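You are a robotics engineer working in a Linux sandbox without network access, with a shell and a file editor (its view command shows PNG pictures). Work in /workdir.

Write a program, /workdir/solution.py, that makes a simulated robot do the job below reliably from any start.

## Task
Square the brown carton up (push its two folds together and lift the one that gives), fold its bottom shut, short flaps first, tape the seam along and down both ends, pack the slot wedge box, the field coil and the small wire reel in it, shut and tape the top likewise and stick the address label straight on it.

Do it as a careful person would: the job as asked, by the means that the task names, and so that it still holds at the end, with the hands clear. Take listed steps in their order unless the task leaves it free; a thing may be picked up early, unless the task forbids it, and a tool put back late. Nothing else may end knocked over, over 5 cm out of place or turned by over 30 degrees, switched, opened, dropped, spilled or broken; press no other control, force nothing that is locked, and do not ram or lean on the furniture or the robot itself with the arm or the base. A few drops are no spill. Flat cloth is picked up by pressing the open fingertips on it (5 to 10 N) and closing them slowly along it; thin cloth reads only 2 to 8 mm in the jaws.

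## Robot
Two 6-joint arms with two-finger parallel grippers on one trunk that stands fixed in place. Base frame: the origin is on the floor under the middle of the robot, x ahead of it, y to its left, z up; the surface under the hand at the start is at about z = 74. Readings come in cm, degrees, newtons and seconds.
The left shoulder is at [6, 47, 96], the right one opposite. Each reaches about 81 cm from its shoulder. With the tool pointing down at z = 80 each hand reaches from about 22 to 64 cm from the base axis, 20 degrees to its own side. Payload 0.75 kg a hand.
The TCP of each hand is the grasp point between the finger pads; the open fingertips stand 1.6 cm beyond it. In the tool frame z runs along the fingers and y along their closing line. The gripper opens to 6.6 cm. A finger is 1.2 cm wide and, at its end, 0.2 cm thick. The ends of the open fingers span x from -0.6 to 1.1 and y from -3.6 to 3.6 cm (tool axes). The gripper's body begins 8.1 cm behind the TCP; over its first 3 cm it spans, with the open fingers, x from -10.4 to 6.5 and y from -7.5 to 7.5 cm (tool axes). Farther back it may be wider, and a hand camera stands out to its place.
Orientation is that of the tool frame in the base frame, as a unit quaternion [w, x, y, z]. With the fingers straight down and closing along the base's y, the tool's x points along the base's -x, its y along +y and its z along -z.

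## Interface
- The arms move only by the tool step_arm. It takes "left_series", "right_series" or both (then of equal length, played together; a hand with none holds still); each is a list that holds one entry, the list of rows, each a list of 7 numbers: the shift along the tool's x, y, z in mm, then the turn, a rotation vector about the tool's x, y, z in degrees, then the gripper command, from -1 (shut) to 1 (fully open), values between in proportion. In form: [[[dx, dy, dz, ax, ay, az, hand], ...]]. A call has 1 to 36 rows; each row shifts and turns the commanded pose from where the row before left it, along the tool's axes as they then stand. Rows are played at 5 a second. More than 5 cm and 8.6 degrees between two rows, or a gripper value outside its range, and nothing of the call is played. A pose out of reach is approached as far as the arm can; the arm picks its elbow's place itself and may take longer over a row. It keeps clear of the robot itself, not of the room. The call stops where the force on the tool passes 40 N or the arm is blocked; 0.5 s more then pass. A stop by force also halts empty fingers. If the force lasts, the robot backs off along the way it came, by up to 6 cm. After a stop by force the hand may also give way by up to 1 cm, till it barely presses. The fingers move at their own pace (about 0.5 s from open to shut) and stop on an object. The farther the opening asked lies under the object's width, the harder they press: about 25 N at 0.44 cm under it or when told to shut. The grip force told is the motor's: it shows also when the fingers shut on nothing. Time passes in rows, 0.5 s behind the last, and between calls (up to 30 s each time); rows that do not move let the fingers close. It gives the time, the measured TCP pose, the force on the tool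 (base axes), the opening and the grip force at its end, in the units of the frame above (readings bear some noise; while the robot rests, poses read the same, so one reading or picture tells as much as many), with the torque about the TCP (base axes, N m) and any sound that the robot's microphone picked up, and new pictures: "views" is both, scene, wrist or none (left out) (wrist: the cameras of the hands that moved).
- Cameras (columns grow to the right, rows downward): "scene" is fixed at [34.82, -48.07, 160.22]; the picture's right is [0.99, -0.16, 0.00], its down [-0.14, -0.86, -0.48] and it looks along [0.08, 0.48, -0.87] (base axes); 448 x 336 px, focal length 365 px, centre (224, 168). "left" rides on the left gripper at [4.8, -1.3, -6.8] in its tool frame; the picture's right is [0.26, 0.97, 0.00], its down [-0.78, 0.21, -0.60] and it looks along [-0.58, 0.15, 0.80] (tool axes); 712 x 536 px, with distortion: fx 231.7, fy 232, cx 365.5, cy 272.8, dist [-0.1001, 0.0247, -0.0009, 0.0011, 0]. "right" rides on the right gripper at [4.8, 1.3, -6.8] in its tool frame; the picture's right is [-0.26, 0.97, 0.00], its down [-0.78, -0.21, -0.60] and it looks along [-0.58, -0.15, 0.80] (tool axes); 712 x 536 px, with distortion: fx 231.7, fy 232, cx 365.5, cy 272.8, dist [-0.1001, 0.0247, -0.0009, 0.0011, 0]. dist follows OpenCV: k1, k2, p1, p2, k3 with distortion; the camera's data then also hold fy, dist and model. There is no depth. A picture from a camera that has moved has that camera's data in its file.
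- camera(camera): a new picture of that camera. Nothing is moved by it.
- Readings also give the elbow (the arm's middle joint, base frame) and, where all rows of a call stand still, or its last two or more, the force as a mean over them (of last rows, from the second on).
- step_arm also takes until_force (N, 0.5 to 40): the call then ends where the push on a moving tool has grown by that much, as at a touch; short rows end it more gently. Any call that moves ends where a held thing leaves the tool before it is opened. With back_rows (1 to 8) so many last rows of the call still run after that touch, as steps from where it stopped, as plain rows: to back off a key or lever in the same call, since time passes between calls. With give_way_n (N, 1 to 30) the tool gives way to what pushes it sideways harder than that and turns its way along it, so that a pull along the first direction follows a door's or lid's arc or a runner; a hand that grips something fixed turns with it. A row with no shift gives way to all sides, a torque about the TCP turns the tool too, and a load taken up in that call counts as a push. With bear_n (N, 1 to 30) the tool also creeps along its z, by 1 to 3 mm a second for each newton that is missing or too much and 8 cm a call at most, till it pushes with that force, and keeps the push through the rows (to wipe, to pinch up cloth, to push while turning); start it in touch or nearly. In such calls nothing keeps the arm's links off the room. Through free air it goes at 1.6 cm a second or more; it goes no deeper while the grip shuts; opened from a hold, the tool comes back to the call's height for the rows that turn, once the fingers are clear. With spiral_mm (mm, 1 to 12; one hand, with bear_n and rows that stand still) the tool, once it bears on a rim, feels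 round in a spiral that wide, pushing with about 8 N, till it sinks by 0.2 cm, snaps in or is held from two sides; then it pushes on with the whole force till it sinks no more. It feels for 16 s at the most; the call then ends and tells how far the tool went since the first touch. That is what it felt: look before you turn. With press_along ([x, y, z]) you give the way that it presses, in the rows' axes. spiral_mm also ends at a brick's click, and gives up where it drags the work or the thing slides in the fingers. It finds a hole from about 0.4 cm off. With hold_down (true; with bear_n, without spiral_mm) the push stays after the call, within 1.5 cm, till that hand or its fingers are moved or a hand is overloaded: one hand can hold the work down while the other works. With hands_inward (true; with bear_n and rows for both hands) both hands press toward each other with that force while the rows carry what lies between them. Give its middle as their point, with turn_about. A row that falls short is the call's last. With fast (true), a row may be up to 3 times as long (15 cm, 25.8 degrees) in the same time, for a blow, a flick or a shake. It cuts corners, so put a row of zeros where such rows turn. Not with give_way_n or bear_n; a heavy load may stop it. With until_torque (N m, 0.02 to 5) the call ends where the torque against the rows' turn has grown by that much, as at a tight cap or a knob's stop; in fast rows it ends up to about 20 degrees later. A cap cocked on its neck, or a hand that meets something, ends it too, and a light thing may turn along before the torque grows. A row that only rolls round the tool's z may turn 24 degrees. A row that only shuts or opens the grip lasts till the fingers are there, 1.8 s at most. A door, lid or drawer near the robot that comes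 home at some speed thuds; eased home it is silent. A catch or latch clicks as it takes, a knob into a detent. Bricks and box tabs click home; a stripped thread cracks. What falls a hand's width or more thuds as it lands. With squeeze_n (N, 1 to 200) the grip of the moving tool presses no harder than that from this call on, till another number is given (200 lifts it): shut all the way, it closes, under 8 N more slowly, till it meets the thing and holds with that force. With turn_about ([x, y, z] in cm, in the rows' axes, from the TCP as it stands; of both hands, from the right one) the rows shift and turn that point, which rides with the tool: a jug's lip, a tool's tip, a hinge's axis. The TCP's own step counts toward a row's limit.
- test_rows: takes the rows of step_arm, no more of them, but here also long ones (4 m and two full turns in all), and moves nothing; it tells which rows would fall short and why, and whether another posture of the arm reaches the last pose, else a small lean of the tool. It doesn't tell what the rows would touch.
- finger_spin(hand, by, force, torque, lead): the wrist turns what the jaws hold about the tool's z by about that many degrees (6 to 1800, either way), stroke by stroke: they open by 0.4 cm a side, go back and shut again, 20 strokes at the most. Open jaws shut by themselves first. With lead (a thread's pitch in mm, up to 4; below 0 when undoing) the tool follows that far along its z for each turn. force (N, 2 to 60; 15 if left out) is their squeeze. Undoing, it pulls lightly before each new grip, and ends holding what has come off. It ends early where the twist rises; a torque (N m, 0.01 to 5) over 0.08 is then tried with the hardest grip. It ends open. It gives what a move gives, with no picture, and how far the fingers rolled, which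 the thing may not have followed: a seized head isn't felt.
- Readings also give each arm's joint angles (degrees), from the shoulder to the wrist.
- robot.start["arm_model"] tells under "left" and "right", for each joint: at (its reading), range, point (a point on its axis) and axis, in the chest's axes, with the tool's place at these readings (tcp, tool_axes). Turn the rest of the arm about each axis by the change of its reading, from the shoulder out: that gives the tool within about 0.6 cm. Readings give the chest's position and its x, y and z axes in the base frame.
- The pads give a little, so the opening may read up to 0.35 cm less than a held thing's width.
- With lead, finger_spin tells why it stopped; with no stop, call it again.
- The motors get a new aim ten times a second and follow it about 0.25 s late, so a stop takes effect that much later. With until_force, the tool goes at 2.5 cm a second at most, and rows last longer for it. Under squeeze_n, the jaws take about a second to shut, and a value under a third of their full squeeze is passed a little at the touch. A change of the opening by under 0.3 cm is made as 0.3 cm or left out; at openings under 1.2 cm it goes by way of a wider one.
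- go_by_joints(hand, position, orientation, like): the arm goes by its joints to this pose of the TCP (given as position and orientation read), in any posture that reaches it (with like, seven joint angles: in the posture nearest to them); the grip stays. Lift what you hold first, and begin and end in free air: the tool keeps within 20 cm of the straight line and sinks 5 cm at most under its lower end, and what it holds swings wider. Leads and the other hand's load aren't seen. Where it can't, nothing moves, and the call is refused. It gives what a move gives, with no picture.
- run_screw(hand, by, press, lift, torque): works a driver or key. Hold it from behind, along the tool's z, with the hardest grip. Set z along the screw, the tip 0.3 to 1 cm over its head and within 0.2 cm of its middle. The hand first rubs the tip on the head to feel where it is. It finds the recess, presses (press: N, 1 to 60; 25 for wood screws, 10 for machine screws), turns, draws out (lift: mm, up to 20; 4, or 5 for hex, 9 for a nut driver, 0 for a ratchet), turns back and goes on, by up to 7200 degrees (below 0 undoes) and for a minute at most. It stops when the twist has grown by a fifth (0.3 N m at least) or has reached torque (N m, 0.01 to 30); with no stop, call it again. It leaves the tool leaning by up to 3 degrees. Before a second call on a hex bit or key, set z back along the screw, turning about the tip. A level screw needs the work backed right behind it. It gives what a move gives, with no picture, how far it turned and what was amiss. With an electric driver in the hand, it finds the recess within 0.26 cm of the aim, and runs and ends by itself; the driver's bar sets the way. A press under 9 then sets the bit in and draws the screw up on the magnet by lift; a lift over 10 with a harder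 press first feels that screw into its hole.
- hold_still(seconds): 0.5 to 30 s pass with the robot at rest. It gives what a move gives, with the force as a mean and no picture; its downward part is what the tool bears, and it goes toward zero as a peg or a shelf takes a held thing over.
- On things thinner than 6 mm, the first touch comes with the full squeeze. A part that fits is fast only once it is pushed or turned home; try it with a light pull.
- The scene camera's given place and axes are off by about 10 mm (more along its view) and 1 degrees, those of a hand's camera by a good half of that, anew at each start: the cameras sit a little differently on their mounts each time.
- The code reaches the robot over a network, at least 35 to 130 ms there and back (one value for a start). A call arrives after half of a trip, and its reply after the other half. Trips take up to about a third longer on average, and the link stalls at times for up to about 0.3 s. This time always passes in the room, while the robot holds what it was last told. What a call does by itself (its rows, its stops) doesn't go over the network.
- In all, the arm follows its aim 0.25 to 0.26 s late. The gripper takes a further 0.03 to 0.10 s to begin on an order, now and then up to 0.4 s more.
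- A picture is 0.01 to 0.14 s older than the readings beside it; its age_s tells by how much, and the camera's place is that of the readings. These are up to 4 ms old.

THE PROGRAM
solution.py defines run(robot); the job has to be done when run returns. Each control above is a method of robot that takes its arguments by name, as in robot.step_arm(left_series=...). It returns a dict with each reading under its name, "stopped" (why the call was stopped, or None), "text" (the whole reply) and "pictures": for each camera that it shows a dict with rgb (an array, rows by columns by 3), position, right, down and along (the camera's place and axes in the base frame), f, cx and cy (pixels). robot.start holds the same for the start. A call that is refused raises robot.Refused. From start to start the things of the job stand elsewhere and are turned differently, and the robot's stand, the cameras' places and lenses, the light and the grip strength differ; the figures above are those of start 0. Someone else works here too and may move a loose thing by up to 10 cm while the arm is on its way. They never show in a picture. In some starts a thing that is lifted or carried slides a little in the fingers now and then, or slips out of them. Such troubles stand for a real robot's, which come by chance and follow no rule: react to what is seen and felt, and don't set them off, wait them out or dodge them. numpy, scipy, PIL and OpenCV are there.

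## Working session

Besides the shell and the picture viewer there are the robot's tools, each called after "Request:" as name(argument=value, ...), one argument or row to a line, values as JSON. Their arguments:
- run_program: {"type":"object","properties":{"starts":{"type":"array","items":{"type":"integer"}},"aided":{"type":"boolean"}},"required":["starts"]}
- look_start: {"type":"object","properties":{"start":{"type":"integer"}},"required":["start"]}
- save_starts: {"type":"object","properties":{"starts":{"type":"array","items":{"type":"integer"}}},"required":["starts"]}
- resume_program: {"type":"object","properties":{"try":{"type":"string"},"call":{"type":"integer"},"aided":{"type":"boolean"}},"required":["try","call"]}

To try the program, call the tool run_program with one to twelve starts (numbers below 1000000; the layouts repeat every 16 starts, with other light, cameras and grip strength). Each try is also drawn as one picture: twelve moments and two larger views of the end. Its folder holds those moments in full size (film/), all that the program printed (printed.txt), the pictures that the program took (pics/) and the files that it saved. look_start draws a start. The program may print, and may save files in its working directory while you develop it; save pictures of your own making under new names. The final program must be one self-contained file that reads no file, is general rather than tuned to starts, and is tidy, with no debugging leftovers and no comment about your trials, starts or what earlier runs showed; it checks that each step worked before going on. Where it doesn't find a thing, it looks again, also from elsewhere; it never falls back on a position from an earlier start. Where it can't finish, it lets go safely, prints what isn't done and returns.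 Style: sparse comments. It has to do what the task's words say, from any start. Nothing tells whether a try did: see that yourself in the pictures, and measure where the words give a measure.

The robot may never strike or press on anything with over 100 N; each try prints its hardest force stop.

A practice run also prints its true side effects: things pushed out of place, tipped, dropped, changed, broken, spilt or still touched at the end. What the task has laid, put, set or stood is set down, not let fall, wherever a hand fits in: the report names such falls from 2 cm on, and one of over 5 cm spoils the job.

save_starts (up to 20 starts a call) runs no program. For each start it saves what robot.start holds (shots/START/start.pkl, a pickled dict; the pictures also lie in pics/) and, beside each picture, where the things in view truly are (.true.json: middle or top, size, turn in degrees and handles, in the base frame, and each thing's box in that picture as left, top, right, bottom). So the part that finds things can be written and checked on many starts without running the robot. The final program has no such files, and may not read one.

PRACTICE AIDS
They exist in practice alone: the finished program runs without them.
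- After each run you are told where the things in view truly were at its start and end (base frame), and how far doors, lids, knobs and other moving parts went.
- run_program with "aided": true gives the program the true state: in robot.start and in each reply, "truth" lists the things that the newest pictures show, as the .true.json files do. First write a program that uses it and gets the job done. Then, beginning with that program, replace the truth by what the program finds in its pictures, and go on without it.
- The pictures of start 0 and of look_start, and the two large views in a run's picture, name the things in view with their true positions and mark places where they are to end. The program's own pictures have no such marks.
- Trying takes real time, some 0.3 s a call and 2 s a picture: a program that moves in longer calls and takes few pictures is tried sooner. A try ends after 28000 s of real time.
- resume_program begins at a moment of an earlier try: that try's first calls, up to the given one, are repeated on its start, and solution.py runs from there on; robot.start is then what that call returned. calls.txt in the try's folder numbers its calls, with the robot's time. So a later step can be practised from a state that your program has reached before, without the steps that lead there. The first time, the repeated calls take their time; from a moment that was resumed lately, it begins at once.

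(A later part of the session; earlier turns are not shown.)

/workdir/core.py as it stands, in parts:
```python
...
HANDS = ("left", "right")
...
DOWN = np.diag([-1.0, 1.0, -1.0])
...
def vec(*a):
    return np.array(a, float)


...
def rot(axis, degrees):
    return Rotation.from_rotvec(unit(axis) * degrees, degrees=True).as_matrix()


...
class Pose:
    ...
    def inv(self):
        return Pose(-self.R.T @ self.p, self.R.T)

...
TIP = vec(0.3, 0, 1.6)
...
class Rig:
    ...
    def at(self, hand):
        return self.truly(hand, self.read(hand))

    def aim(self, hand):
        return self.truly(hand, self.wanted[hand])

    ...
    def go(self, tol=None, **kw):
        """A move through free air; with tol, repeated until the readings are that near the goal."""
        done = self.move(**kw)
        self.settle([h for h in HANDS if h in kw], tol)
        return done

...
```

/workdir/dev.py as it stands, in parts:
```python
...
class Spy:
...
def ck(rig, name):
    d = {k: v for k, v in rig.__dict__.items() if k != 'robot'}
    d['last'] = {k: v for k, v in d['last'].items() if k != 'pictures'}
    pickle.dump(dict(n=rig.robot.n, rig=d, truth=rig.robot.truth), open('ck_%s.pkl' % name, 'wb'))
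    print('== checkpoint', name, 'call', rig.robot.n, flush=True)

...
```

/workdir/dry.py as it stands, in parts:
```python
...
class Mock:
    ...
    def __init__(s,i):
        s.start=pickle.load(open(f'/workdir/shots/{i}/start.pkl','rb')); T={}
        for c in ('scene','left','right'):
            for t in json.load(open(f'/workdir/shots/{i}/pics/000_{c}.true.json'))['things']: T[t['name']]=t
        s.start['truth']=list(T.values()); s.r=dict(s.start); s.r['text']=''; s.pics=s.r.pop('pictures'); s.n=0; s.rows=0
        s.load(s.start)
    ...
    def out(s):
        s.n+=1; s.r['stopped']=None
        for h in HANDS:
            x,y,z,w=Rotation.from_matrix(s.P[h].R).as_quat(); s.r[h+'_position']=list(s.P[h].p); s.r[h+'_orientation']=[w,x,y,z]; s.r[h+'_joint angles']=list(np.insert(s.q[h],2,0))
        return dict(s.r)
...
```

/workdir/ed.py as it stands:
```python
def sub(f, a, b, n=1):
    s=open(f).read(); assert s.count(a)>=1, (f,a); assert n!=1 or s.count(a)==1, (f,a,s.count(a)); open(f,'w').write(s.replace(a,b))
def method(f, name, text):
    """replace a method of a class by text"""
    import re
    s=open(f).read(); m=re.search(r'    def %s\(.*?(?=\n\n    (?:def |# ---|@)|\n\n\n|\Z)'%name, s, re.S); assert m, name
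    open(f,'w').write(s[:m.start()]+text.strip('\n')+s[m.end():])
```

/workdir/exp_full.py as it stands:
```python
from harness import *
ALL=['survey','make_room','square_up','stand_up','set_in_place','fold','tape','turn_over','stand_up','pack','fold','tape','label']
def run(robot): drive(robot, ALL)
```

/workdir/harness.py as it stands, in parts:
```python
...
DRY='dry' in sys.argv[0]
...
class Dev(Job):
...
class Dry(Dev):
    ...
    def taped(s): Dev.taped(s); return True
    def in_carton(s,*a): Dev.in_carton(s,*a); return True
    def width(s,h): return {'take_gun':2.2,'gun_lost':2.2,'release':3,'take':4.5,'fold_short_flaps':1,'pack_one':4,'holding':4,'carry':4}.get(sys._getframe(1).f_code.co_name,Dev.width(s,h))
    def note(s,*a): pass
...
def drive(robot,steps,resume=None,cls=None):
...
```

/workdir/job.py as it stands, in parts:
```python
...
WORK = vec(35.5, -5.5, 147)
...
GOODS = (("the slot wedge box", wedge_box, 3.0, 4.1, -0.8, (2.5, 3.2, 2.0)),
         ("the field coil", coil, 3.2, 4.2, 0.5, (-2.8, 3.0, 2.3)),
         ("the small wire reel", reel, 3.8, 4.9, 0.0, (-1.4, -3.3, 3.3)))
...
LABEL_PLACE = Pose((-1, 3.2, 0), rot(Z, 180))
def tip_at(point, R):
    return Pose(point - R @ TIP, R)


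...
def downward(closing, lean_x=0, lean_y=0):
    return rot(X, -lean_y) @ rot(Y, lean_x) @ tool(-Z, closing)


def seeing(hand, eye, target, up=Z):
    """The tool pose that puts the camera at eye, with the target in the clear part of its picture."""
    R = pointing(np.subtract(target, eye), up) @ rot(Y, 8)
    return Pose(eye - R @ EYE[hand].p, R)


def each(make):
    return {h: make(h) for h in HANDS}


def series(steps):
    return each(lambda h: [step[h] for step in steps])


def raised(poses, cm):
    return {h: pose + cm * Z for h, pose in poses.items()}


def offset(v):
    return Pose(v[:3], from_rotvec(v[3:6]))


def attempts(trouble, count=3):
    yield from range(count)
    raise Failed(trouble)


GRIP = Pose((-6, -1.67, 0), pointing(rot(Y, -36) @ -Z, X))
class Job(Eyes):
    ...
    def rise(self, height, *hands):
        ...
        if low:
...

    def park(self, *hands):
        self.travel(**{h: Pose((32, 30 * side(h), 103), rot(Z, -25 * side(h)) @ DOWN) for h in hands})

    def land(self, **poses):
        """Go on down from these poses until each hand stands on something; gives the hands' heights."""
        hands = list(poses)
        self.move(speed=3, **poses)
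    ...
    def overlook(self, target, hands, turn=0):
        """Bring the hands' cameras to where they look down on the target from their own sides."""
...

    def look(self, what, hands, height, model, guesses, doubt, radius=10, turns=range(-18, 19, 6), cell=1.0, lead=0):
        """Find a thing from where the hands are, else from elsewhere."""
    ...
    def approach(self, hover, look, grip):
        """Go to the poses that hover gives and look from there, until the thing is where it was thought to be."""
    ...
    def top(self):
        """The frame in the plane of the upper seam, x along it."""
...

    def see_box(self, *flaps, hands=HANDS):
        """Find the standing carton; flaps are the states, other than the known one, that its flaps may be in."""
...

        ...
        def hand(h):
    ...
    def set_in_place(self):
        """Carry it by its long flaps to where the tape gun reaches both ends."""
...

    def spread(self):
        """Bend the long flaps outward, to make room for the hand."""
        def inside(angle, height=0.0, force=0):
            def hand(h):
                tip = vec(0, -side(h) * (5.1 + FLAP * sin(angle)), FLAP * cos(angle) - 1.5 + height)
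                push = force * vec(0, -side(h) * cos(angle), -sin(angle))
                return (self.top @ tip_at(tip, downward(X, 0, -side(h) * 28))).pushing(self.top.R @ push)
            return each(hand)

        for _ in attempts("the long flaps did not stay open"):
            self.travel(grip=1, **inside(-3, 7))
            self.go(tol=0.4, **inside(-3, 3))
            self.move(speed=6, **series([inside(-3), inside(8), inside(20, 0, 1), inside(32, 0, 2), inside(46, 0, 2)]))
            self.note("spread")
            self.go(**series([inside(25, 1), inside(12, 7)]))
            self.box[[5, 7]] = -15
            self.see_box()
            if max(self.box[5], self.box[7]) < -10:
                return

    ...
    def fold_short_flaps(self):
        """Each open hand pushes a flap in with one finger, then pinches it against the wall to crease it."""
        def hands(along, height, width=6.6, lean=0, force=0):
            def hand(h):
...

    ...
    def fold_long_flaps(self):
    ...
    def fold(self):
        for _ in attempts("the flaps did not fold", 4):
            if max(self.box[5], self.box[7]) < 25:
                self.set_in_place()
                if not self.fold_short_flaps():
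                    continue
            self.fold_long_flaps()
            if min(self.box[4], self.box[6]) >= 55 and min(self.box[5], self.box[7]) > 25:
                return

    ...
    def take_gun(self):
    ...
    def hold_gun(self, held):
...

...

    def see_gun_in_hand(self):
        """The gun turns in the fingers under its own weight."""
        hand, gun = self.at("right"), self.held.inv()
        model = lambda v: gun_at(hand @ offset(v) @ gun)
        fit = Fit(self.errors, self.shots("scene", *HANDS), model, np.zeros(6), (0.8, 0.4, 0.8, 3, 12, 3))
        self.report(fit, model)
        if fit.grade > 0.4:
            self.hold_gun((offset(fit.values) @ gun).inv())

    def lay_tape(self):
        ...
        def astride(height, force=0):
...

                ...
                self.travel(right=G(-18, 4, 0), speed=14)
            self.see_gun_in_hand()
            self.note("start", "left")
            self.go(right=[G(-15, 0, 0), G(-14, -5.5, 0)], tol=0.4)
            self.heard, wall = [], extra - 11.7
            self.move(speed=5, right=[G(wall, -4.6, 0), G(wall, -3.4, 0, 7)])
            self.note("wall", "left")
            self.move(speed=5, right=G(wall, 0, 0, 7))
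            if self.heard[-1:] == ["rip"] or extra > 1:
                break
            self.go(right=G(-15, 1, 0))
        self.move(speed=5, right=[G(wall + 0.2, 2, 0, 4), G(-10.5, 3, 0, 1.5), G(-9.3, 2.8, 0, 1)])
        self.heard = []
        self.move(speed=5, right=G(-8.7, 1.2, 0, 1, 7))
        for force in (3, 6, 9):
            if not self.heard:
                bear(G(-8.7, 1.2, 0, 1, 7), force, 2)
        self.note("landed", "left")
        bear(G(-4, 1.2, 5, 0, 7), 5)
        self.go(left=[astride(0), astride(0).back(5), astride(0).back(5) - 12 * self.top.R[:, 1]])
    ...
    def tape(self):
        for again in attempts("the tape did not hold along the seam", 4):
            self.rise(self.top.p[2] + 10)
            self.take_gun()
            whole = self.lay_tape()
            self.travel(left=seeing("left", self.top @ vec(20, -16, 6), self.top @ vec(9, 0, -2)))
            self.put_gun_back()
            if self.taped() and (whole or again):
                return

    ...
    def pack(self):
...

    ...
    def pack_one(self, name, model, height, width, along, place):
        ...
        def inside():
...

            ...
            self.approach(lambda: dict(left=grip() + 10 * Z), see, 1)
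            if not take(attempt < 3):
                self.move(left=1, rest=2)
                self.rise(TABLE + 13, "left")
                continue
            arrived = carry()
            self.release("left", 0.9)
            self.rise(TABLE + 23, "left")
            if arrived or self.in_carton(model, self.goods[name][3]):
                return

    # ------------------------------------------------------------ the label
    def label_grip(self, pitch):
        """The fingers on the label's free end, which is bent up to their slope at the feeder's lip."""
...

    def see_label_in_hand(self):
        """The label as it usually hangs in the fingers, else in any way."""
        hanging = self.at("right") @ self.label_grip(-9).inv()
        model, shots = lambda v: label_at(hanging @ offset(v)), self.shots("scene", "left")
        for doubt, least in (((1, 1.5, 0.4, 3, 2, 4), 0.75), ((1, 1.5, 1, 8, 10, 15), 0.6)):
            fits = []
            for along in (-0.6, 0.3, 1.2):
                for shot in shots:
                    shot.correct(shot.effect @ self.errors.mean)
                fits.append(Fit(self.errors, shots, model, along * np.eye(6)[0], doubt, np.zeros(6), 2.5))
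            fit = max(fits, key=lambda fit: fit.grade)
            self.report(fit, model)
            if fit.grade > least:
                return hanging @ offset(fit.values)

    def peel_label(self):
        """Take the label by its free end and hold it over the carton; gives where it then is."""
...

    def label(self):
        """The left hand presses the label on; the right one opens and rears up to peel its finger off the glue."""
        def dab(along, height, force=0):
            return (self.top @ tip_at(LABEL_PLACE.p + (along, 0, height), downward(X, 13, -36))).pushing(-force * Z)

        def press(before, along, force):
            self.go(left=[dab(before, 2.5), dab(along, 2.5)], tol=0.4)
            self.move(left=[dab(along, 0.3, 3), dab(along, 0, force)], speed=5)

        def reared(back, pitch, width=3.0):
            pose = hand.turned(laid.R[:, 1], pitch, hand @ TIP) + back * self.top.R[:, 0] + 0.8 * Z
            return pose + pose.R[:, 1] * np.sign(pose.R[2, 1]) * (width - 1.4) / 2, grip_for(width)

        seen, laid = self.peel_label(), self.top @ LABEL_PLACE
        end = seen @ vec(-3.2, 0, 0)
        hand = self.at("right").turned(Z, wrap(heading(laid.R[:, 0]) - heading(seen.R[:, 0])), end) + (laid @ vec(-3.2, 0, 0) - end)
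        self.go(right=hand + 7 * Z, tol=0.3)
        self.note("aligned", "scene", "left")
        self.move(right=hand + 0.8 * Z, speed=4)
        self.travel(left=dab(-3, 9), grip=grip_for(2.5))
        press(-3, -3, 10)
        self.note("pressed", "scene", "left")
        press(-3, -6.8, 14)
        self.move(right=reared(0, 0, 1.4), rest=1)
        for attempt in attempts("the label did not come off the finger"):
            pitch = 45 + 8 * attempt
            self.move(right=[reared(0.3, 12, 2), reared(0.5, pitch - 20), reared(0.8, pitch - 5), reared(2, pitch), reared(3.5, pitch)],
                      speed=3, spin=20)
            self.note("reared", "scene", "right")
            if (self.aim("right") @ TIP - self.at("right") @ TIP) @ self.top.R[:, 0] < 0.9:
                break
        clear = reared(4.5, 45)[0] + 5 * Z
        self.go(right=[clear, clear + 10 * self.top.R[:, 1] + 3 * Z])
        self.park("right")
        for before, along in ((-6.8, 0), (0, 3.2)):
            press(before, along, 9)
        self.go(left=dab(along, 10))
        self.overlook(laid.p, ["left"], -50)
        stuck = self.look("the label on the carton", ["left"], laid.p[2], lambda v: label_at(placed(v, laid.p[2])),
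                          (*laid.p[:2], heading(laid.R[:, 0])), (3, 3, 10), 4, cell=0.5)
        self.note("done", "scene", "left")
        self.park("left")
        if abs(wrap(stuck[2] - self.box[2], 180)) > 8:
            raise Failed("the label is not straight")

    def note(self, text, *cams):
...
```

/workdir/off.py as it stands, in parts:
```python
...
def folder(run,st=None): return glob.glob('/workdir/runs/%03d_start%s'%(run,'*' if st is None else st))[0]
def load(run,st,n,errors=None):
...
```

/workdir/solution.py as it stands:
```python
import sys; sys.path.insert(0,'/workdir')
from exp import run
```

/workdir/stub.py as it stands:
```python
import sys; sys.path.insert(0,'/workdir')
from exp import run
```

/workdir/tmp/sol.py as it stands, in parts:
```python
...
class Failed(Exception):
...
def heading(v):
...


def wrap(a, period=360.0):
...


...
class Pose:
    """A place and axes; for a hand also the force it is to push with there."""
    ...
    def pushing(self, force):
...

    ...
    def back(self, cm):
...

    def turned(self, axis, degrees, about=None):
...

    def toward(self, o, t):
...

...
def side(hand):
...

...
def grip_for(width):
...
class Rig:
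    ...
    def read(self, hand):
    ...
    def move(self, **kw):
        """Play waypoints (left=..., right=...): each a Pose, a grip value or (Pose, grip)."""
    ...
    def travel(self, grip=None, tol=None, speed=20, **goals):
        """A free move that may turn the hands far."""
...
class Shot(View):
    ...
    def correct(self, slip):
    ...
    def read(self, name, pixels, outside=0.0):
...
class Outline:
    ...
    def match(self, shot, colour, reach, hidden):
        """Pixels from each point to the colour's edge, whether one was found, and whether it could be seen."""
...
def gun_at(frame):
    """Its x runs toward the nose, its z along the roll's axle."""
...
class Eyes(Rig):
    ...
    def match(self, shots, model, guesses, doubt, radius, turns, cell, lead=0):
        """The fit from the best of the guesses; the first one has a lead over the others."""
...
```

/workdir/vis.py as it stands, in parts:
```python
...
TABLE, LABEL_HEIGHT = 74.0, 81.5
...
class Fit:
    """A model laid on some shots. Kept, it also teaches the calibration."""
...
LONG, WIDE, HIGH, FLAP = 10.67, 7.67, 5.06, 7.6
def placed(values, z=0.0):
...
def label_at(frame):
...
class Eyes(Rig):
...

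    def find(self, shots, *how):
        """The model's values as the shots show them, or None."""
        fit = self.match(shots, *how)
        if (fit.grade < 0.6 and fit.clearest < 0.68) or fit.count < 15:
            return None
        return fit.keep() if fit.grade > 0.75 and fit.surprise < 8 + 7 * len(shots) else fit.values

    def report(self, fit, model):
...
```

```bash
cd /workdir; python3 - <<'EOF'
from off import *
import re
for st in (52,53,55,59,65,66):
    for ns in re.findall(r'FIT box \[(\d+), (\d+), (\d+)\] \[(?:\S+ ){5}\S+\]',open(folder(87,st)+'/log.txt').read())[:2]:
        S=[load(87,st,int(n)) for n in ns]; j=S[-1].job; hand=j.at('right'); out=[]
        model=lambda v: gun_at(hand@offset(v)@GRIP.inv()); t=time.time()
        for p in (26,13,0,-13,-26,-39,-52):
            for s in S: s.correct(s.effect@j.errors.mean)
            f=Fit(j.errors,S,model,p*np.eye(6)[4],(0.8,0.4,0.8,3,12,3))
            out.append('%d>%.0f %.2f/%d'%(p,f.values[4],f.grade,f.count))
        print(st,ns[0],' | '.join(out),'%.1fs'%(time.time()-t))
EOF
for p in -32 -42; do PIV=$p; cp exp_full.py exp.py; PIV=$p python3 dry.py 100 2>&1 | tail -8; done
```

```text
52 108 26>-17 0.59/428 | 13>-18 0.59/403 | 0>-17 0.58/426 | -13>-18 0.58/403 | -26>-18 0.58/403 | -39>-45 0.38/242 | -52>-45 0.39/250 0.8s
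52 300 26>-16 0.59/419 | 13>-17 0.61/403 | 0>-17 0.63/410 | -13>-17 0.64/422 | -26>-17 0.61/404 | -39>-40 0.31/224 | -52>-64 0.11/80 0.8s
53 109 26>-17 0.51/395 | 13>-17 0.51/368 | 0>-16 0.50/386 | -13>-17 0.51/373 | -26>-17 0.52/374 | -39>-39 0.25/194 | -52>-65 0.11/61 0.8s
53 290 26>11 0.18/178 | 13>-17 0.44/410 | 0>-17 0.44/413 | -13>-18 0.47/408 | -26>-18 0.47/412 | -39>-28 0.21/188 | -52>-45 0.23/220 0.8s
55 108 26>1 0.61/434 | 13>1 0.61/438 | 0>1 0.62/440 | -13>0 0.66/412 | -26>-30 0.27/162 | -39>-28 0.22/146 | -52>-60 0.16/99 0.8s
55 311 26>-1 0.62/416 | 13>-1 0.62/412 | 0>-1 0.62/414 | -13>-1 0.62/406 | -26>-27 0.24/184 | -39>-27 0.23/182 | -52>-48 0.12/83 0.8s
59 115 26>-18 0.59/429 | 13>-18 0.58/427 | 0>-18 0.59/427 | -13>-18 0.59/435 | -26>-18 0.59/429 | -39>-39 0.26/190 | -52>-61 0.18/95 0.8s
59 301 26>7 0.21/194 | 13>-19 0.54/469 | 0>-19 0.54/465 | -13>-20 0.54/459 | -26>-19 0.54/460 | -39>-21 0.42/344 | -52>-57 0.10/68 0.8s
65 108 26>-16 0.40/280 | 13>-16 0.39/265 | 0>-15 0.54/377 | -13>-16 0.53/350 | -26>-19 0.38/274 | -39>-24 0.38/272 | -52>-40 0.16/107 0.7s
65 308 26>-1 0.47/385 | 13>-1 0.49/389 | 0>-1 0.48/387 | -13>-1 0.48/387 | -26>-29 0.22/204 | -39>-31 0.19/163 | -52>-57 0.11/93 0.8s
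66 111 26>-19 0.38/330 | 13>-21 0.50/408 | 0>-20 0.48/416 | -13>-21 0.50/410 | -26>-22 0.50/407 | -39>-21 0.37/334 | -52>-47 0.22/184 0.8s
66 301 26>-19 0.28/269 | 13>-24 0.34/325 | 0>-27 0.46/441 | -13>-27 0.46/433 | -26>-27 0.44/425 | -39>-34 0.35/341 | -52>-45 0.28/274 0.8s
DRY call 1 left room/pos/q 39.381111971802994 [ 35.   23.5 104.4] [38.1  2.2 90.3  1.8 86.6 37.5] jump 2 q2 -13
dry ok: calls 299 rows 2094
DRY call 1 left room/pos/q 39.381111971802994 [ 35.   23.5 104.4] [38.1  2.2 90.3  1.8 86.6 37.5] jump 2 q2 -13
dry ok: calls 299 rows 2092
```

```bash
cd /workdir; for d in runs/0[78]*_start*; do [ -f $d/log.txt ] && awk -v d=$d '/>> tape/{t=$2} /~ start/{n++} /~ landed/{ if(n>1) print d,t,n; n=0}' $d/log.txt; done; sed -n '/>> tape$/,/~ landed/p' runs/087_start57/log.txt | cut -c1-200 | tail -22
```

```text
runs/079_start21 tape 2
>> tape
#98 mv t=131.6 | R[55.0 -43.7 87.5] F[-15 1 1] w5.0
   FIT lying_gun [99, 100] [54.5 -37.4 90.1] grade 0.79 [[296, 314], [290, 428]] surprise 6 TRUE blue tape [54.6 -37.6] 90
#101 mv t=133.6 | R[55.8 -43.0 79.6] F[-13 1 4] w5.0
#102 mv t=134.9 | R[56.0 -43.0 76.7] F[-13 3 4] w5.0
#103 mv t=136.3 | R[56.0 -43.0 76.8] F[-8 2 3] w2.2
#104 mv t=138.3 | R[55.9 -43.1 84.2] F[1 1 -12] w2.2
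#105 mv t=139.9 | R[56.4 -43.2 96.0] F[3 0 -11] w2.2
#106 mv t=145.3 | L[32.2 -3.7 102.8] F[6 -18 3] w6.6
#107 mv t=148.1 | L[32.5 -3.7 94.1] F[-0 -3 19] w6.5
#108 mv t=153.6 | R[54.1 -14.8 116.2] F[-14 -7 -10] w2.2
   FIT box [109, 110, 111] [0.2 -0.0 0.5 -0.7 -17.8 -1.6] grade 0.51 [[110, 238], [96, 306], [245, 340]] surprise 39 
   ~ start #112 lebf=93.2 | carton [31.9 -11.1 86.6] yaw -31 tilt 90 pe gun [56.8 -14.5 111.3] yaw 57 tilt 109 lag [-0.2 0.2 -0.5] [0.0 0.0 0.0] ROLLER read [-18.1 -6.5 5.3] true [-18.1 -6.8 5.9] tq -
#113 mv t=156.1 | R[50.9 -13.3 106.1] F[19 12 0] w2.2
#114 mv t=157.0 | R[50.8 -13.2 106.4] F[10 6 -6] w2.2
#115 mv t=158.6 | R[48.2 -11.1 108.6] F[1 -4 -10] w2.3 heard: rip
   ~ wall #116 lebf=93.2 | carton [31.9 -11.1 86.6] yaw -31 tilt 90 pe gun [50.1 -12.3 103.1] yaw -17 tilt 91 lag [-0.2 0.2 -0.5] [0.8 -1.0 0.1] ROLLER read [-10.6 -0.4 -3.5] true [-12.3 -0.7 -3.4] tq
#117 mv t=160.2 | R[47.2 -10.3 112.9] F[-13 -11 -12] w2.2
#118 mv t=162.2 | R[46.8 -10.5 114.9] F[18 14 6] w2.2
#119 mv t=163.2 | R[46.3 -10.3 112.9] F[16 11 8] w2.2 heard: snap, rip
   ~ landed #120 lebf=93.2 | carton [31.9 -11.0 86.6] yaw -31 tilt 90 pe gun [47.7 -11.3 107.1] yaw 149 tilt 90 lag [-0.2 0.2 -0.5] [0.2 -0.3 0.4] ROLLER read [-8.5 0.0 0.8] true [-8.4 -0.2 1.0] tq -0
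```

```bash
cd /workdir; cp job.py job_088.py; cat ed.py; python3 - <<'EOF'
from ed import *
F='job.py'
method(F,'park','''    def park(self, *hands):
        for _ in attempts("the hands are not clear"):
            if self.travel(**{h: Pose((32, 30 * side(h), 103), rot(Z, -25 * side(h)) @ DOWN) for h in hands}):
                return
            self.go(**{h: self.at(h).back(3) + 2 * side(h) * Y for h in hands})
''')
method(F,'see_gun_in_hand','''    def see_gun_in_hand(self):
        """The gun turns in the fingers under its own weight."""
        hand = self.at("right")
        model = lambda v: gun_at(hand @ offset(v) @ GRIP.inv())
        starts = np.outer((0, -15, -28, -41), np.eye(6)[4])
        fit = self.best_fit(self.shots("scene", *HANDS), model, starts, (0.8, 0.4, 0.8, 3, 12, 3))
        if fit.grade > 0.36:
            self.hold_gun(GRIP @ offset(fit.values).inv())
''')
method(F,'see_label_in_hand','''    def see_label_in_hand(self):
        """The label as it usually hangs in the fingers, else in any way."""
        hanging = self.at("right") @ self.label_grip(-9).inv()
        shots, starts = self.shots("scene", "left"), np.outer((-0.6, 0.3, 1.2), np.eye(6)[0])
        for doubt, least in (((1, 1.5, 0.4, 3, 2, 4), 0.75), ((1, 1.5, 1, 8, 10, 15), 0.6)):
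            fit = self.best_fit(shots, lambda v: label_at(hanging @ offset(v)), starts, doubt, np.zeros(6), 2.5)
            if fit.grade > least:
                return hanging @ offset(fit.values)
''')
sub('vis.py','''    def find(self, shots, *how):''','''    def best_fit(self, shots, model, starts, *how):
        fits = []
        for start in starts:
            for shot in shots:
                shot.correct(shot.effect @ self.errors.mean)
            fits.append(Fit(self.errors, shots, model, start, *how))
        fit = max(fits, key=lambda fit: fit.grade)
        self.report(fit, model)
        return fit

    def find(self, shots, *how):''')
sub(F,'''            if self.heard[-1:] == ["rip"] or extra > 1:
                break
            self.go(right=G(-15, 1, 0))
''','''            if self.heard[-1:] == ["rip"]:
                break
            self.go(right=G(-15, 1, 0))
        else:
            self.go(right=[G(-16, 8, 0), G(-5, 12, 10) - 12 * Y], left=[astride(0), astride(0).back(8)])
            return False
''')
sub(F,'''    def spread(self):''','''    def slide_back(self):
        """With folded flaps, a carton that has strayed is brought back between the hands."""
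        def walls(top, out, force=0):
            def hand(h):
                pose = top @ tip_at(vec(0, -side(h) * (WIDE + out), -1.5), downward(X, 0, -side(h) * 32))
                return pose.pushing(side(h) * force * top.R[:, 1])
            return each(hand)

        for _ in attempts("the carton could not be set in place", 4):
            if np.all(np.abs(self.box[:3] - WORK) < (2.5, 2.5, 8)):
                return
            self.approach(lambda: raised(walls(self.top, 4), 9), self.see_box, 1)
            start, goal = self.top, placed(WORK, self.top.p[2])
            way = [walls(start.toward(goal, t / 3) + 0.5 * Z, 0.1, 7) for t in range(4)]
            self.go(**walls(start, 2.5))
            self.move(speed=5, spin=15, **series([walls(start, 0.1, 2), walls(start, 0.1, 7), *way, walls(goal, 0.1, 7), walls(goal, 2.5)]))
            self.go(**raised(walls(goal, 4), 9))
            self.box[:3] = WORK
            self.see_box()

    def spread(self):''')
sub(F,'''                if not self.fold_short_flaps():
                    continue
            self.fold_long_flaps()
''','''                if not self.fold_short_flaps():
                    continue
            self.slide_back()
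            self.fold_long_flaps()
''')
sub(F,'''            self.rise(self.top.p[2] + 10)
            self.take_gun()
            whole''','''            self.slide_back()
            self.rise(self.top.p[2] + 10)
            self.take_gun()
            whole''')
method(F,'label','''    def label(self):
        """The left hand presses the label on and holds the carton; the right one opens and rears to peel its finger off the glue."""
        def dab(along, across, height, force=0):
            R = downward(X, 0 if across else 13, -36)
            return (self.top @ tip_at(LABEL_PLACE.p + (along, across, height), R)).pushing(-force * Z)

        def press(before, spot, force):
            self.go(left=[dab(*before, 2.5), dab(*spot, 2.5)], tol=0.4)
            self.move(left=[dab(*spot, 0.3, 3), dab(*spot, 0, force)], speed=5)

        def reared(back, pitch, width=3.0):
            pose = hand.turned(laid.R[:, 1], pitch, hand @ TIP) + back * self.top.R[:, 0] + 0.8 * Z
            return pose + pose.R[:, 1] * np.sign(pose.R[2, 1]) * (width - 1.4) / 2, grip_for(width)

        seen, laid = self.peel_label(), self.top @ LABEL_PLACE
        end = seen @ vec(-3.2, 0, 0)
        hand = self.at("right").turned(Z, wrap(heading(laid.R[:, 0]) - heading(seen.R[:, 0])), end) + (laid @ vec(-3.2, 0, 0) - end)
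        far, beside, middle, near = (-3, 0), (-4.5, -8.3), (0, 0), (3.2, 0)
        self.go(right=hand + 7 * Z, tol=0.3)
        self.note("aligned", "scene", "left")
        self.move(right=hand + 0.8 * Z, speed=4)
        self.travel(left=dab(*far, 9), grip=grip_for(2.5))
        press(far, far, 10)
        self.note("pressed", "scene", "left")
        press(far, beside, 14)
        self.move(right=reared(0, 0, 1.4), rest=1)
        for attempt in attempts("the label did not come off the finger"):
            pitch = 45 + 8 * attempt
            way = [reared(0.3, 12, 2), reared(0.5, pitch - 20), reared(0.8, pitch - 5), reared(2, pitch), reared(3.5, pitch)]
            whole = self.move(right=way, speed=3, spin=20)
            self.note("reared", "scene", "right")
            if whole and (self.aim("right") @ TIP - self.at("right") @ TIP) @ self.top.R[:, 0] < 0.9:
                break
        clear = reared(4.5, 45)[0] + 5 * Z
        self.go(right=[clear, clear + 10 * self.top.R[:, 1] + 3 * Z])
        self.park("right")
        press(beside, middle, 9)
        press(middle, near, 9)
        self.go(left=dab(*near, 10))
        self.overlook(laid.p, ["left"], -50)
        stuck = self.look("the label on the carton", ["left"], laid.p[2], lambda v: label_at(placed(v, laid.p[2])),
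                          (*laid.p[:2], heading(laid.R[:, 0])), (3, 3, 10), 4, cell=0.5)
        self.note("done", "scene", "left")
        self.park("left")
        if abs(wrap(stuck[2] - self.box[2], 180)) > 8:
            raise Failed("the label is not straight")
''')
EOF
grep -n "def pack" -A22 job.py | head -40
```

```text
def sub(f, a, b, n=1):
    s=open(f).read(); assert s.count(a)>=1, (f,a); assert n!=1 or s.count(a)==1, (f,a,s.count(a)); open(f,'w').write(s.replace(a,b))
def method(f, name, text):
    """replace a method of a class by text"""
    import re
    s=open(f).read(); m=re.search(r'    def %s\(.*?(?=\n\n    (?:def |# ---|@)|\n\n\n|\Z)'%name, s, re.S); assert m, name
    open(f,'w').write(s[:m.start()]+text.strip('\n')+s[m.end():])
649:    def pack(self):
650-        self.set_in_place()
651-        self.spread()
652-        self.travel(right=seeing("right", self.top.p + (10, -34, 22), self.top.p, -Y))
653-        for good in GOODS:
654-            self.pack_one(*good)
655-
656-    def in_carton(self, model, on_side):
657-        self.travel(grip=1, left=seeing("left", self.top @ vec(8, -5, 20), self.top @ vec(0, 0, -8), self.top.R[:, 0]))
658-        fit = self.match(self.shots("left"), lambda v: model(v, TABLE + 0.6), np.r_[self.box[:3], on_side], (3, 3, 10, 0),
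659-                         8, range(-90, 90, 10), 0.5)
660-        self.note("packed")
661-        return fit.grade > 0.38 and fit.count > 15 and np.all(np.abs(placed(self.box).inv() @ vec(*fit.values[:2], 0)) < (LONG, WIDE, 1))
662-
663:    def pack_one(self, name, model, height, width, along, place):
664-        def grip():
665-            v = self.goods[name]
666-            way = Y if model is reel else rot(Z, 90 + wrap(v[2] - 90, 180))[:, 0]
667-            return tip_at(vec(v[0], v[1], TABLE + 0.6 + height - 1.8 + 0.6 * v[3]) + along * way, leaning(pointing(-Z, way), way, 25))
668-
669-        def see():
670-            guesses = [np.r_[self.goods[name][:3], on_side] for on_side in range(1 + (model is wedge_box and attempt > 0))]
671-            self.goods[name] = self.look(name, ["left"], TABLE + 3, on_board, guesses, (3, 3, 10, 0), 11, cell=0.5)
672-
673-        def inside():
674-            R = downward(-Y, 25, 18) if model is reel else downward(-X, -4 * np.sign(place[0]), -25)
675-            return placed(self.box, TABLE + 0.6 * self.goods[name][3]) @ tip_at(vec(*place), R)
676-
677-        def holding():
678-            if self.width("left") < 2:
679-                self.goods[name][:2] = self.at("left").p[:2]
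680-            return self.width("left") >= 2
681-
682-        def carry():
683-            """Gives whether the thing was still in the fingers when they reached the carton's floor."""
684-            self.places["left"] = grip()
685-            self.go(left=grip() + 20 * Z)
```

```bash
cd /workdir; python3 - <<'EOF'
from ed import *
F='job.py'
method(F,'pack','''    def pack(self):
        self.set_in_place()
        self.spread()
        self.travel(right=seeing("right", self.top.p + (10, -34, 22), self.top.p, -Y))
        for good in GOODS:
            self.pack_one(*good)
        for _ in range(3):
            self.look_inside()
            if not any(self.draw_in(*good) for good in GOODS):
                break
''')
method(F,'in_carton','''    def look_inside(self):
        self.travel(grip=1, left=seeing("left", self.top @ vec(6, -4, 20), self.top @ vec(0, 0, -8), self.top.R[:, 0]))
        self.see_box()

    def in_carton(self, name, model):
        """Where the last look shows the thing on the carton's floor, or None."""
        fit = self.match(self.seen[1:2], lambda v: model(v, TABLE + 0.6), np.r_[self.box[:3], self.goods[name][3]], (3, 3, 10, 0),
                         8, range(-90, 90, 10), 0.5)
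        self.note("packed")
        if fit.grade > 0.38 and fit.count > 15 and np.all(np.abs(placed(self.box).inv() @ vec(*fit.values[:2], 0)) < (LONG, WIDE, 1)):
            return fit.values

    def reaching_in(self, model, tip):
        R = downward(-Y, 25, 18) if model is reel else downward(-X, -4 * np.sign(tip[0]), -25)
        return placed(self.box, TABLE) @ tip_at(vec(*tip), R)

    def draw_in(self, name, model, height, *_):
        """A thing that lies in a short flap's way is drawn toward the middle with the fingertips on its top."""
        values = self.in_carton(name, model)
        if values is None:
            return False
        rim = placed(self.box, TABLE).inv() @ np.concatenate([face for faces, *_ in model(values, TABLE + 0.6) for face in faces])
        middle = (rim.min(0) + rim.max(0)) / 2
        inward, excess = -np.sign(middle[0]) * X, np.abs(rim[:, 0]).max() - 8.2 + 0.9 * height
        self.note("edge %s %.1f excess %.1f" % (name, np.abs(rim[:, 0]).max(), excess))
        if excess < 0:
            return False

        def touch(way, above, force=0):
            return self.reaching_in(model, middle + (way + 0.4) * inward + above * Z).pushing(-force * Z)

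        self.travel(grip=grip_for(1.5), left=touch(0, 17))
        self.go(left=touch(0, 13), tol=0.3)
        self.move(left=[touch(0, 1.5), touch(0, 0.2, 2), touch(0, 0, 6)], speed=8)
        self.move(left=[touch(excess + 0.8, 0, 6), touch(excess + 0.8, 1.5)], speed=3)
        self.note("packed")
        self.rise(TABLE + 23, "left")
        return True
''')
sub(F,'''        def inside():
            R = downward(-Y, 25, 18) if model is reel else downward(-X, -4 * np.sign(place[0]), -25)
            return placed(self.box, TABLE + 0.6 * self.goods[name][3]) @ tip_at(vec(*place), R)
''','''        def inside():
            return self.reaching_in(model, place) + 0.6 * self.goods[name][3] * Z
''')
sub(F,'''            if arrived or self.in_carton(model, self.goods[name][3]):
                return
''','''            if arrived:
                return
            self.look_inside()
            if self.in_carton(name, model) is not None:
                return
''')
H='harness.py'
method(H,'peel_label','''    def best_fit(s,*a): return type('F',(),dict(grade=1,values=np.zeros(6)))''')
sub(H,"    def in_carton(s,*a): Dev.in_carton(s,*a); return True\n","    def in_carton(s,name,model): return vec(*(placed(s.box)@vec(*{wedge_box:(4.3,2.4),coil:(-4,3.8),reel:(-3,-3.3)}[model],0))[:2],s.box[2]+90,0) if s.__dict__.setdefault('did',[]).append(name) or s.did.count(name)==1 else None\n")
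EOF
cat > e091.py <<'EOF'
from harness import *
import job as J
from exp_full import ALL
class E(Dev):
    def survey(s):
        s.k=int(abs(s.robot.start['left_position'][0]*100+s.robot.start['right_position'][1]*100)); print('VARIANT goods',s.k%3,'stray',(s.k//3)%2,'droop',(s.k//6)%2)
        super().survey()
    def pack_one(s,name,model,h,w,a,place):
        if s.k%3==0 and model is wedge_box: place=(4.0,*place[1:])
        if s.k%3==1 and model is coil: place=(-3.9,*place[1:])
        super().pack_one(name,model,h,w,a,place)
    def fold(s):
        super().fold()
        if (s.k//3)%2==bool(s.lower):
            keep=J.WORK.copy(); J.WORK[:]=(37.5,-11.5,132) if s.k%2 else (39,0,160)
            try: s.slide_back()
            finally: J.WORK[:]=keep
            s.note('strayed')
    def see_gun_in_hand(s):
        if (s.k//6)%2==bool(s.lower) and not s.__dict__.get('drooped'):
            s.drooped=1; s.move(right=-1,rest=5,squeeze_n=16); s.move(right=-1,rest=5,squeeze_n=200)
        super().see_gun_in_hand()
def run(robot): drive(robot,ALL,cls=E)
EOF
cp e091.py exp.py; for n in 100 103 109; do PIV=-19 python3 dry.py $n 2>&1 | tail -8; done
```

```text
Traceback (most recent call last):
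  File "/workdir/dry.py", line 49, in <module>
    with contextlib.redirect_stdout(io.StringIO() if len(sys.argv)<3 else sys.stdout): exp.run(m)
                                                                                       ~~~~~~~^^^
  File "/workdir/exp.py", line 23, in run
    def run(robot): drive(robot,ALL,cls=E)
                    ^^^^^
NameError: name 'drive' is not defined
Traceback (most recent call last):
  File "/workdir/dry.py", line 49, in <module>
    with contextlib.redirect_stdout(io.StringIO() if len(sys.argv)<3 else sys.stdout): exp.run(m)
                                                                                       ~~~~~~~^^^
  File "/workdir/exp.py", line 23, in run
    def run(robot): drive(robot,ALL,cls=E)
                    ^^^^^
NameError: name 'drive' is not defined
Traceback (most recent call last):
  File "/workdir/dry.py", line 49, in <module>
    with contextlib.redirect_stdout(io.StringIO() if len(sys.argv)<3 else sys.stdout): exp.run(m)
                                                                                       ~~~~~~~^^^
  File "/workdir/exp.py", line 23, in run
    def run(robot): drive(robot,ALL,cls=E)
                    ^^^^^
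NameError: name 'drive' is not definedTraceback (most recent call last):
  File "<stdin>", line 69, in <module>
  File "/workdir/ed.py", line 2, in sub
    s=open(f).read(); assert s.count(a)>=1, (f,a); assert n!=1 or s.count(a)==1, (f,a,s.count(a)); open(f,'w').write(s.replace(a,b))
                             ^^^^^^^^^^^^^
AssertionError: ('harness.py', '    def in_carton(s,*a): Dev.in_carton(s,*a); return True\n')
```

```bash
cd /workdir; tail -5 harness.py | cut -c1-150; cat >> harness.py <<'EOF'

    def see_box(s,*f,**k): pass
    def moved(s,*a): return False
    def pinched(s): return True
    def taped(s): Dev.taped(s); return True
    def in_carton(s,name,model):
        s.__dict__.setdefault('did',[]).append(name)
        return vec(*(placed(s.box)@vec(*{wedge_box:(4.3,2.4),coil:(-4,3.8),reel:(-3,-3.3)}[model],0))[:2],s.box[2]+90,0) if s.did.count(name)==1 else None
    def width(s,h): return {'take_gun':2.2,'gun_lost':2.2,'release':3,'take':4.5,'fold_short_flaps':1,'pack_one':4,'holding':4,'carry':4}.get(sys._getframe(1).f_code.co_name,Dev.width(s,h))
    def call(s,name,**kw): r=Dev.call(s,name,**kw); s.heard+=['rip']; return r
    def note(s,*a): pass
    def learn_mount(s,*a): pass
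    def report(s,*a): pass
    def find(s,shots,model,guess,*a,**k): g=np.atleast_2d(np.array(guess,float)); return g[len(g)*3//4].copy()
def drive(robot,steps,resume=None,cls=None):
    cls=cls or Dev
    if not DRY: sys.stdout=open('log.txt','w')
    if DRY: cls=type('D',(Dry,cls),{}) if cls is not Dev else Dry
    if resume is None: spy=Spy(robot); job=cls(spy)
    else:
        d=pickle.load(open(glob.glob('/workdir/runs/%s*/ck_%s.pkl'%resume)[0],'rb'))
        spy=Spy(robot,d['n']); job=cls.__new__(cls); job.__dict__.update(d['rig']); job.robot=spy; job.heard=[]; spy.truth={**d['truth'],**spy.truth}
        if DRY: robot.load(job.last); robot.n=spy.n; robot.P=dict(job.wanted); job.asked=dict(job.wanted); print('resume at call',spy.n,file=sys.stderr)
    for name in steps:
        tag=name+('2' if job.lower and name!='turn_over' else '')
        print('>>',tag,flush=True); t=time.process_time()
        try: getattr(job,name)()
        except (Failed,robot.Refused) as e:
            print('FAILED',name,e,traceback.format_exc().split('\n')[-7:-1] if DRY else '',file=sys.stderr if DRY else sys.stdout); break
        print('   cpu %.1f'%(time.process_time()-t),end=' '); ck(job,tag)
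    sys.stdout.flush(); return job
EOF
cp harness.py harness_bak.py
python3 - <<'EOF'
from ed import *
sub('e091.py',"""    def survey(s):
        s.k=int(abs(s.robot.start['left_position'][0]*100+s.robot.start['right_position'][1]*100)); print(""","""    def __init__(s,r):
        super().__init__(r); s.k=int(abs(s.robot.start['left_position'][0]*100+s.robot.start['right_position'][1]*100)); print(""")
sub('e091.py',"        super().survey()\n","")
EOF
cp e091.py exp.py; for n in 100 103 109 110; do PIV=-19 python3 dry.py $n 2>&1 | tail -8; done; python3 - <<'EOF'
import pickle,glob
for i in range(100,116):
    try: s=pickle.load(open(f'/workdir/shots/{i}/start.pkl','rb'))
    except: continue
    k=int(abs(s['left_position'][0]*100+s['right_position'][1]*100)); print(i,i%16,k%3,(k//3)%2,(k//6)%2,k%2,end=' | ')
EOF
```

```text
        s.feeder=at('address label',90); s.board=at('packing board',90)
        if 'blue tape gun' in T: s.gun=s.gun_home=at('blue tape gun')
        s.goods={k:np.r_[at(k[4:]),0] for k in s.goods}
    def see_gun_in_hand(s): s.hold_gun((offset(vec(0,0,0,0,float(os.environ.get('PIV',0)),0))@GRIP.inv()).inv())
    def best_fit(s,*a): return type('F',(),dict(grade=1,values=np.zeros(6)))
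DRY call 1 left room/pos/q 39.381111971802994 [ 35.   23.5 104.4] [38.1  2.2 90.3  1.8 86.6 37.5] jump 2 q2 -13
DRY call 166 left room/pos/q 2.0633695299902115 [37.3 -9.7 77.9] [ 54.7  67.9  33.5  23.6  65.2 -74.6] jump 2 q2 56
DRY call 167 left room/pos/q 2.0633695299902115 [37.3 -9.7 77.9] [ 54.7  67.9  33.5  23.6  65.2 -74.6] jump 0 q2 68
DRY call 191 left room/pos/q 1.702148792389707 [36.4 -9.8 78.2] [ 55.5  68.3  31.7  22.6  67.9 -72.7] jump 2 q2 57
DRY call 192 left room/pos/q 3.573012140837804 [36.  -9.5 78.2] [ 55.7  66.4  35.4  22.9  66.4 -73.3] jump 4 q2 61
dry ok: calls 300 rows 2215
DRY call 1 left room/pos/q 39.38984881194048 [ 33.1  26.1 105.2] [36.5 -3.9 96.2  2.1 86.6 36.2] jump 2 q2 -13
DRY call 174 left room/pos/q 2.0633695299898704 [37.3 -9.7 77.9] [ 54.7  67.9  33.5  23.6  65.2 -74.6] jump 2 q2 56
DRY call 175 left room/pos/q 2.0633695299898704 [37.3 -9.7 77.9] [ 54.7  67.9  33.5  23.6  65.2 -74.6] jump 0 q2 68
DRY call 199 left room/pos/q 1.7021487923890817 [36.4 -9.8 78.2] [ 55.5  68.3  31.7  22.6  67.9 -72.7] jump 2 q2 57
DRY call 200 left room/pos/q 3.573012140837392 [36.  -9.5 78.2] [ 55.7  66.4  35.4  22.9  66.4 -73.3] jump 4 q2 61
dry ok: calls 308 rows 2247
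DRY call 1 left room/pos/q 39.08950518073979 [ 40.9  26.7 103.5] [29.1  8.3 84.3  2.  86.9 28.6] jump 3 q2 -13
DRY call 208 left room/pos/q 1.7021487923893375 [36.4 -9.8 78.2] [ 55.5  68.3  31.7  22.6  67.9 -72.7] jump 2 q2 57
DRY call 209 left room/pos/q 3.5730121408374913 [36.  -9.5 78.2] [ 55.7  66.4  35.4  22.9  66.4 -73.3] jump 4 q2 61
dry ok: calls 308 rows 2259
DRY call 1 left room/pos/q 42.73827108430744 [ 34.2  24.5 103. ] [37.6 -0.1 95.8  2.  83.3 37. ] jump 2 q2 -13
DRY call 183 left room/pos/q 2.063369529990254 [37.3 -9.7 77.9] [ 54.7  67.9  33.5  23.6  65.2 -74.6] jump 2 q2 56
DRY call 184 left room/pos/q 2.063369529990254 [37.3 -9.7 77.9] [ 54.7  67.9  33.5  23.6  65.2 -74.6] jump 0 q2 68
DRY call 208 left room/pos/q 1.702148792389309 [36.4 -9.8 78.2] [ 55.5  68.3  31.7  22.6  67.9 -72.7] jump 2 q2 57
DRY call 209 left room/pos/q 3.5730121408375766 [36.  -9.5 78.2] [ 55.7  66.4  35.4  22.9  66.4 -73.3] jump 4 q2 61
dry ok: calls 308 rows 2257
100 4 1 1 1 0 | 101 5 0 0 0 0 | 102 6 0 1 0 1 | 103 7 1 1 1 0 | 104 8 1 0 1 1 | 105 9 1 0 1 1 | 106 10 2 0 0 0 | 107 11 0 0 0 0 | 108 12 0 0 0 0 | 109 13 0 0 0 0 | 110 14 1 0 1 1 | 111 15 2 0 0 0 | 112 0 2 0 0 0 | 113 1 0 0 0 0 | 114 2 2 1 1 1 | 115 3 1 1 1 0 | 
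```

```bash
cd /workdir; cp stub.py solution.py
```

```text
(no output)
```

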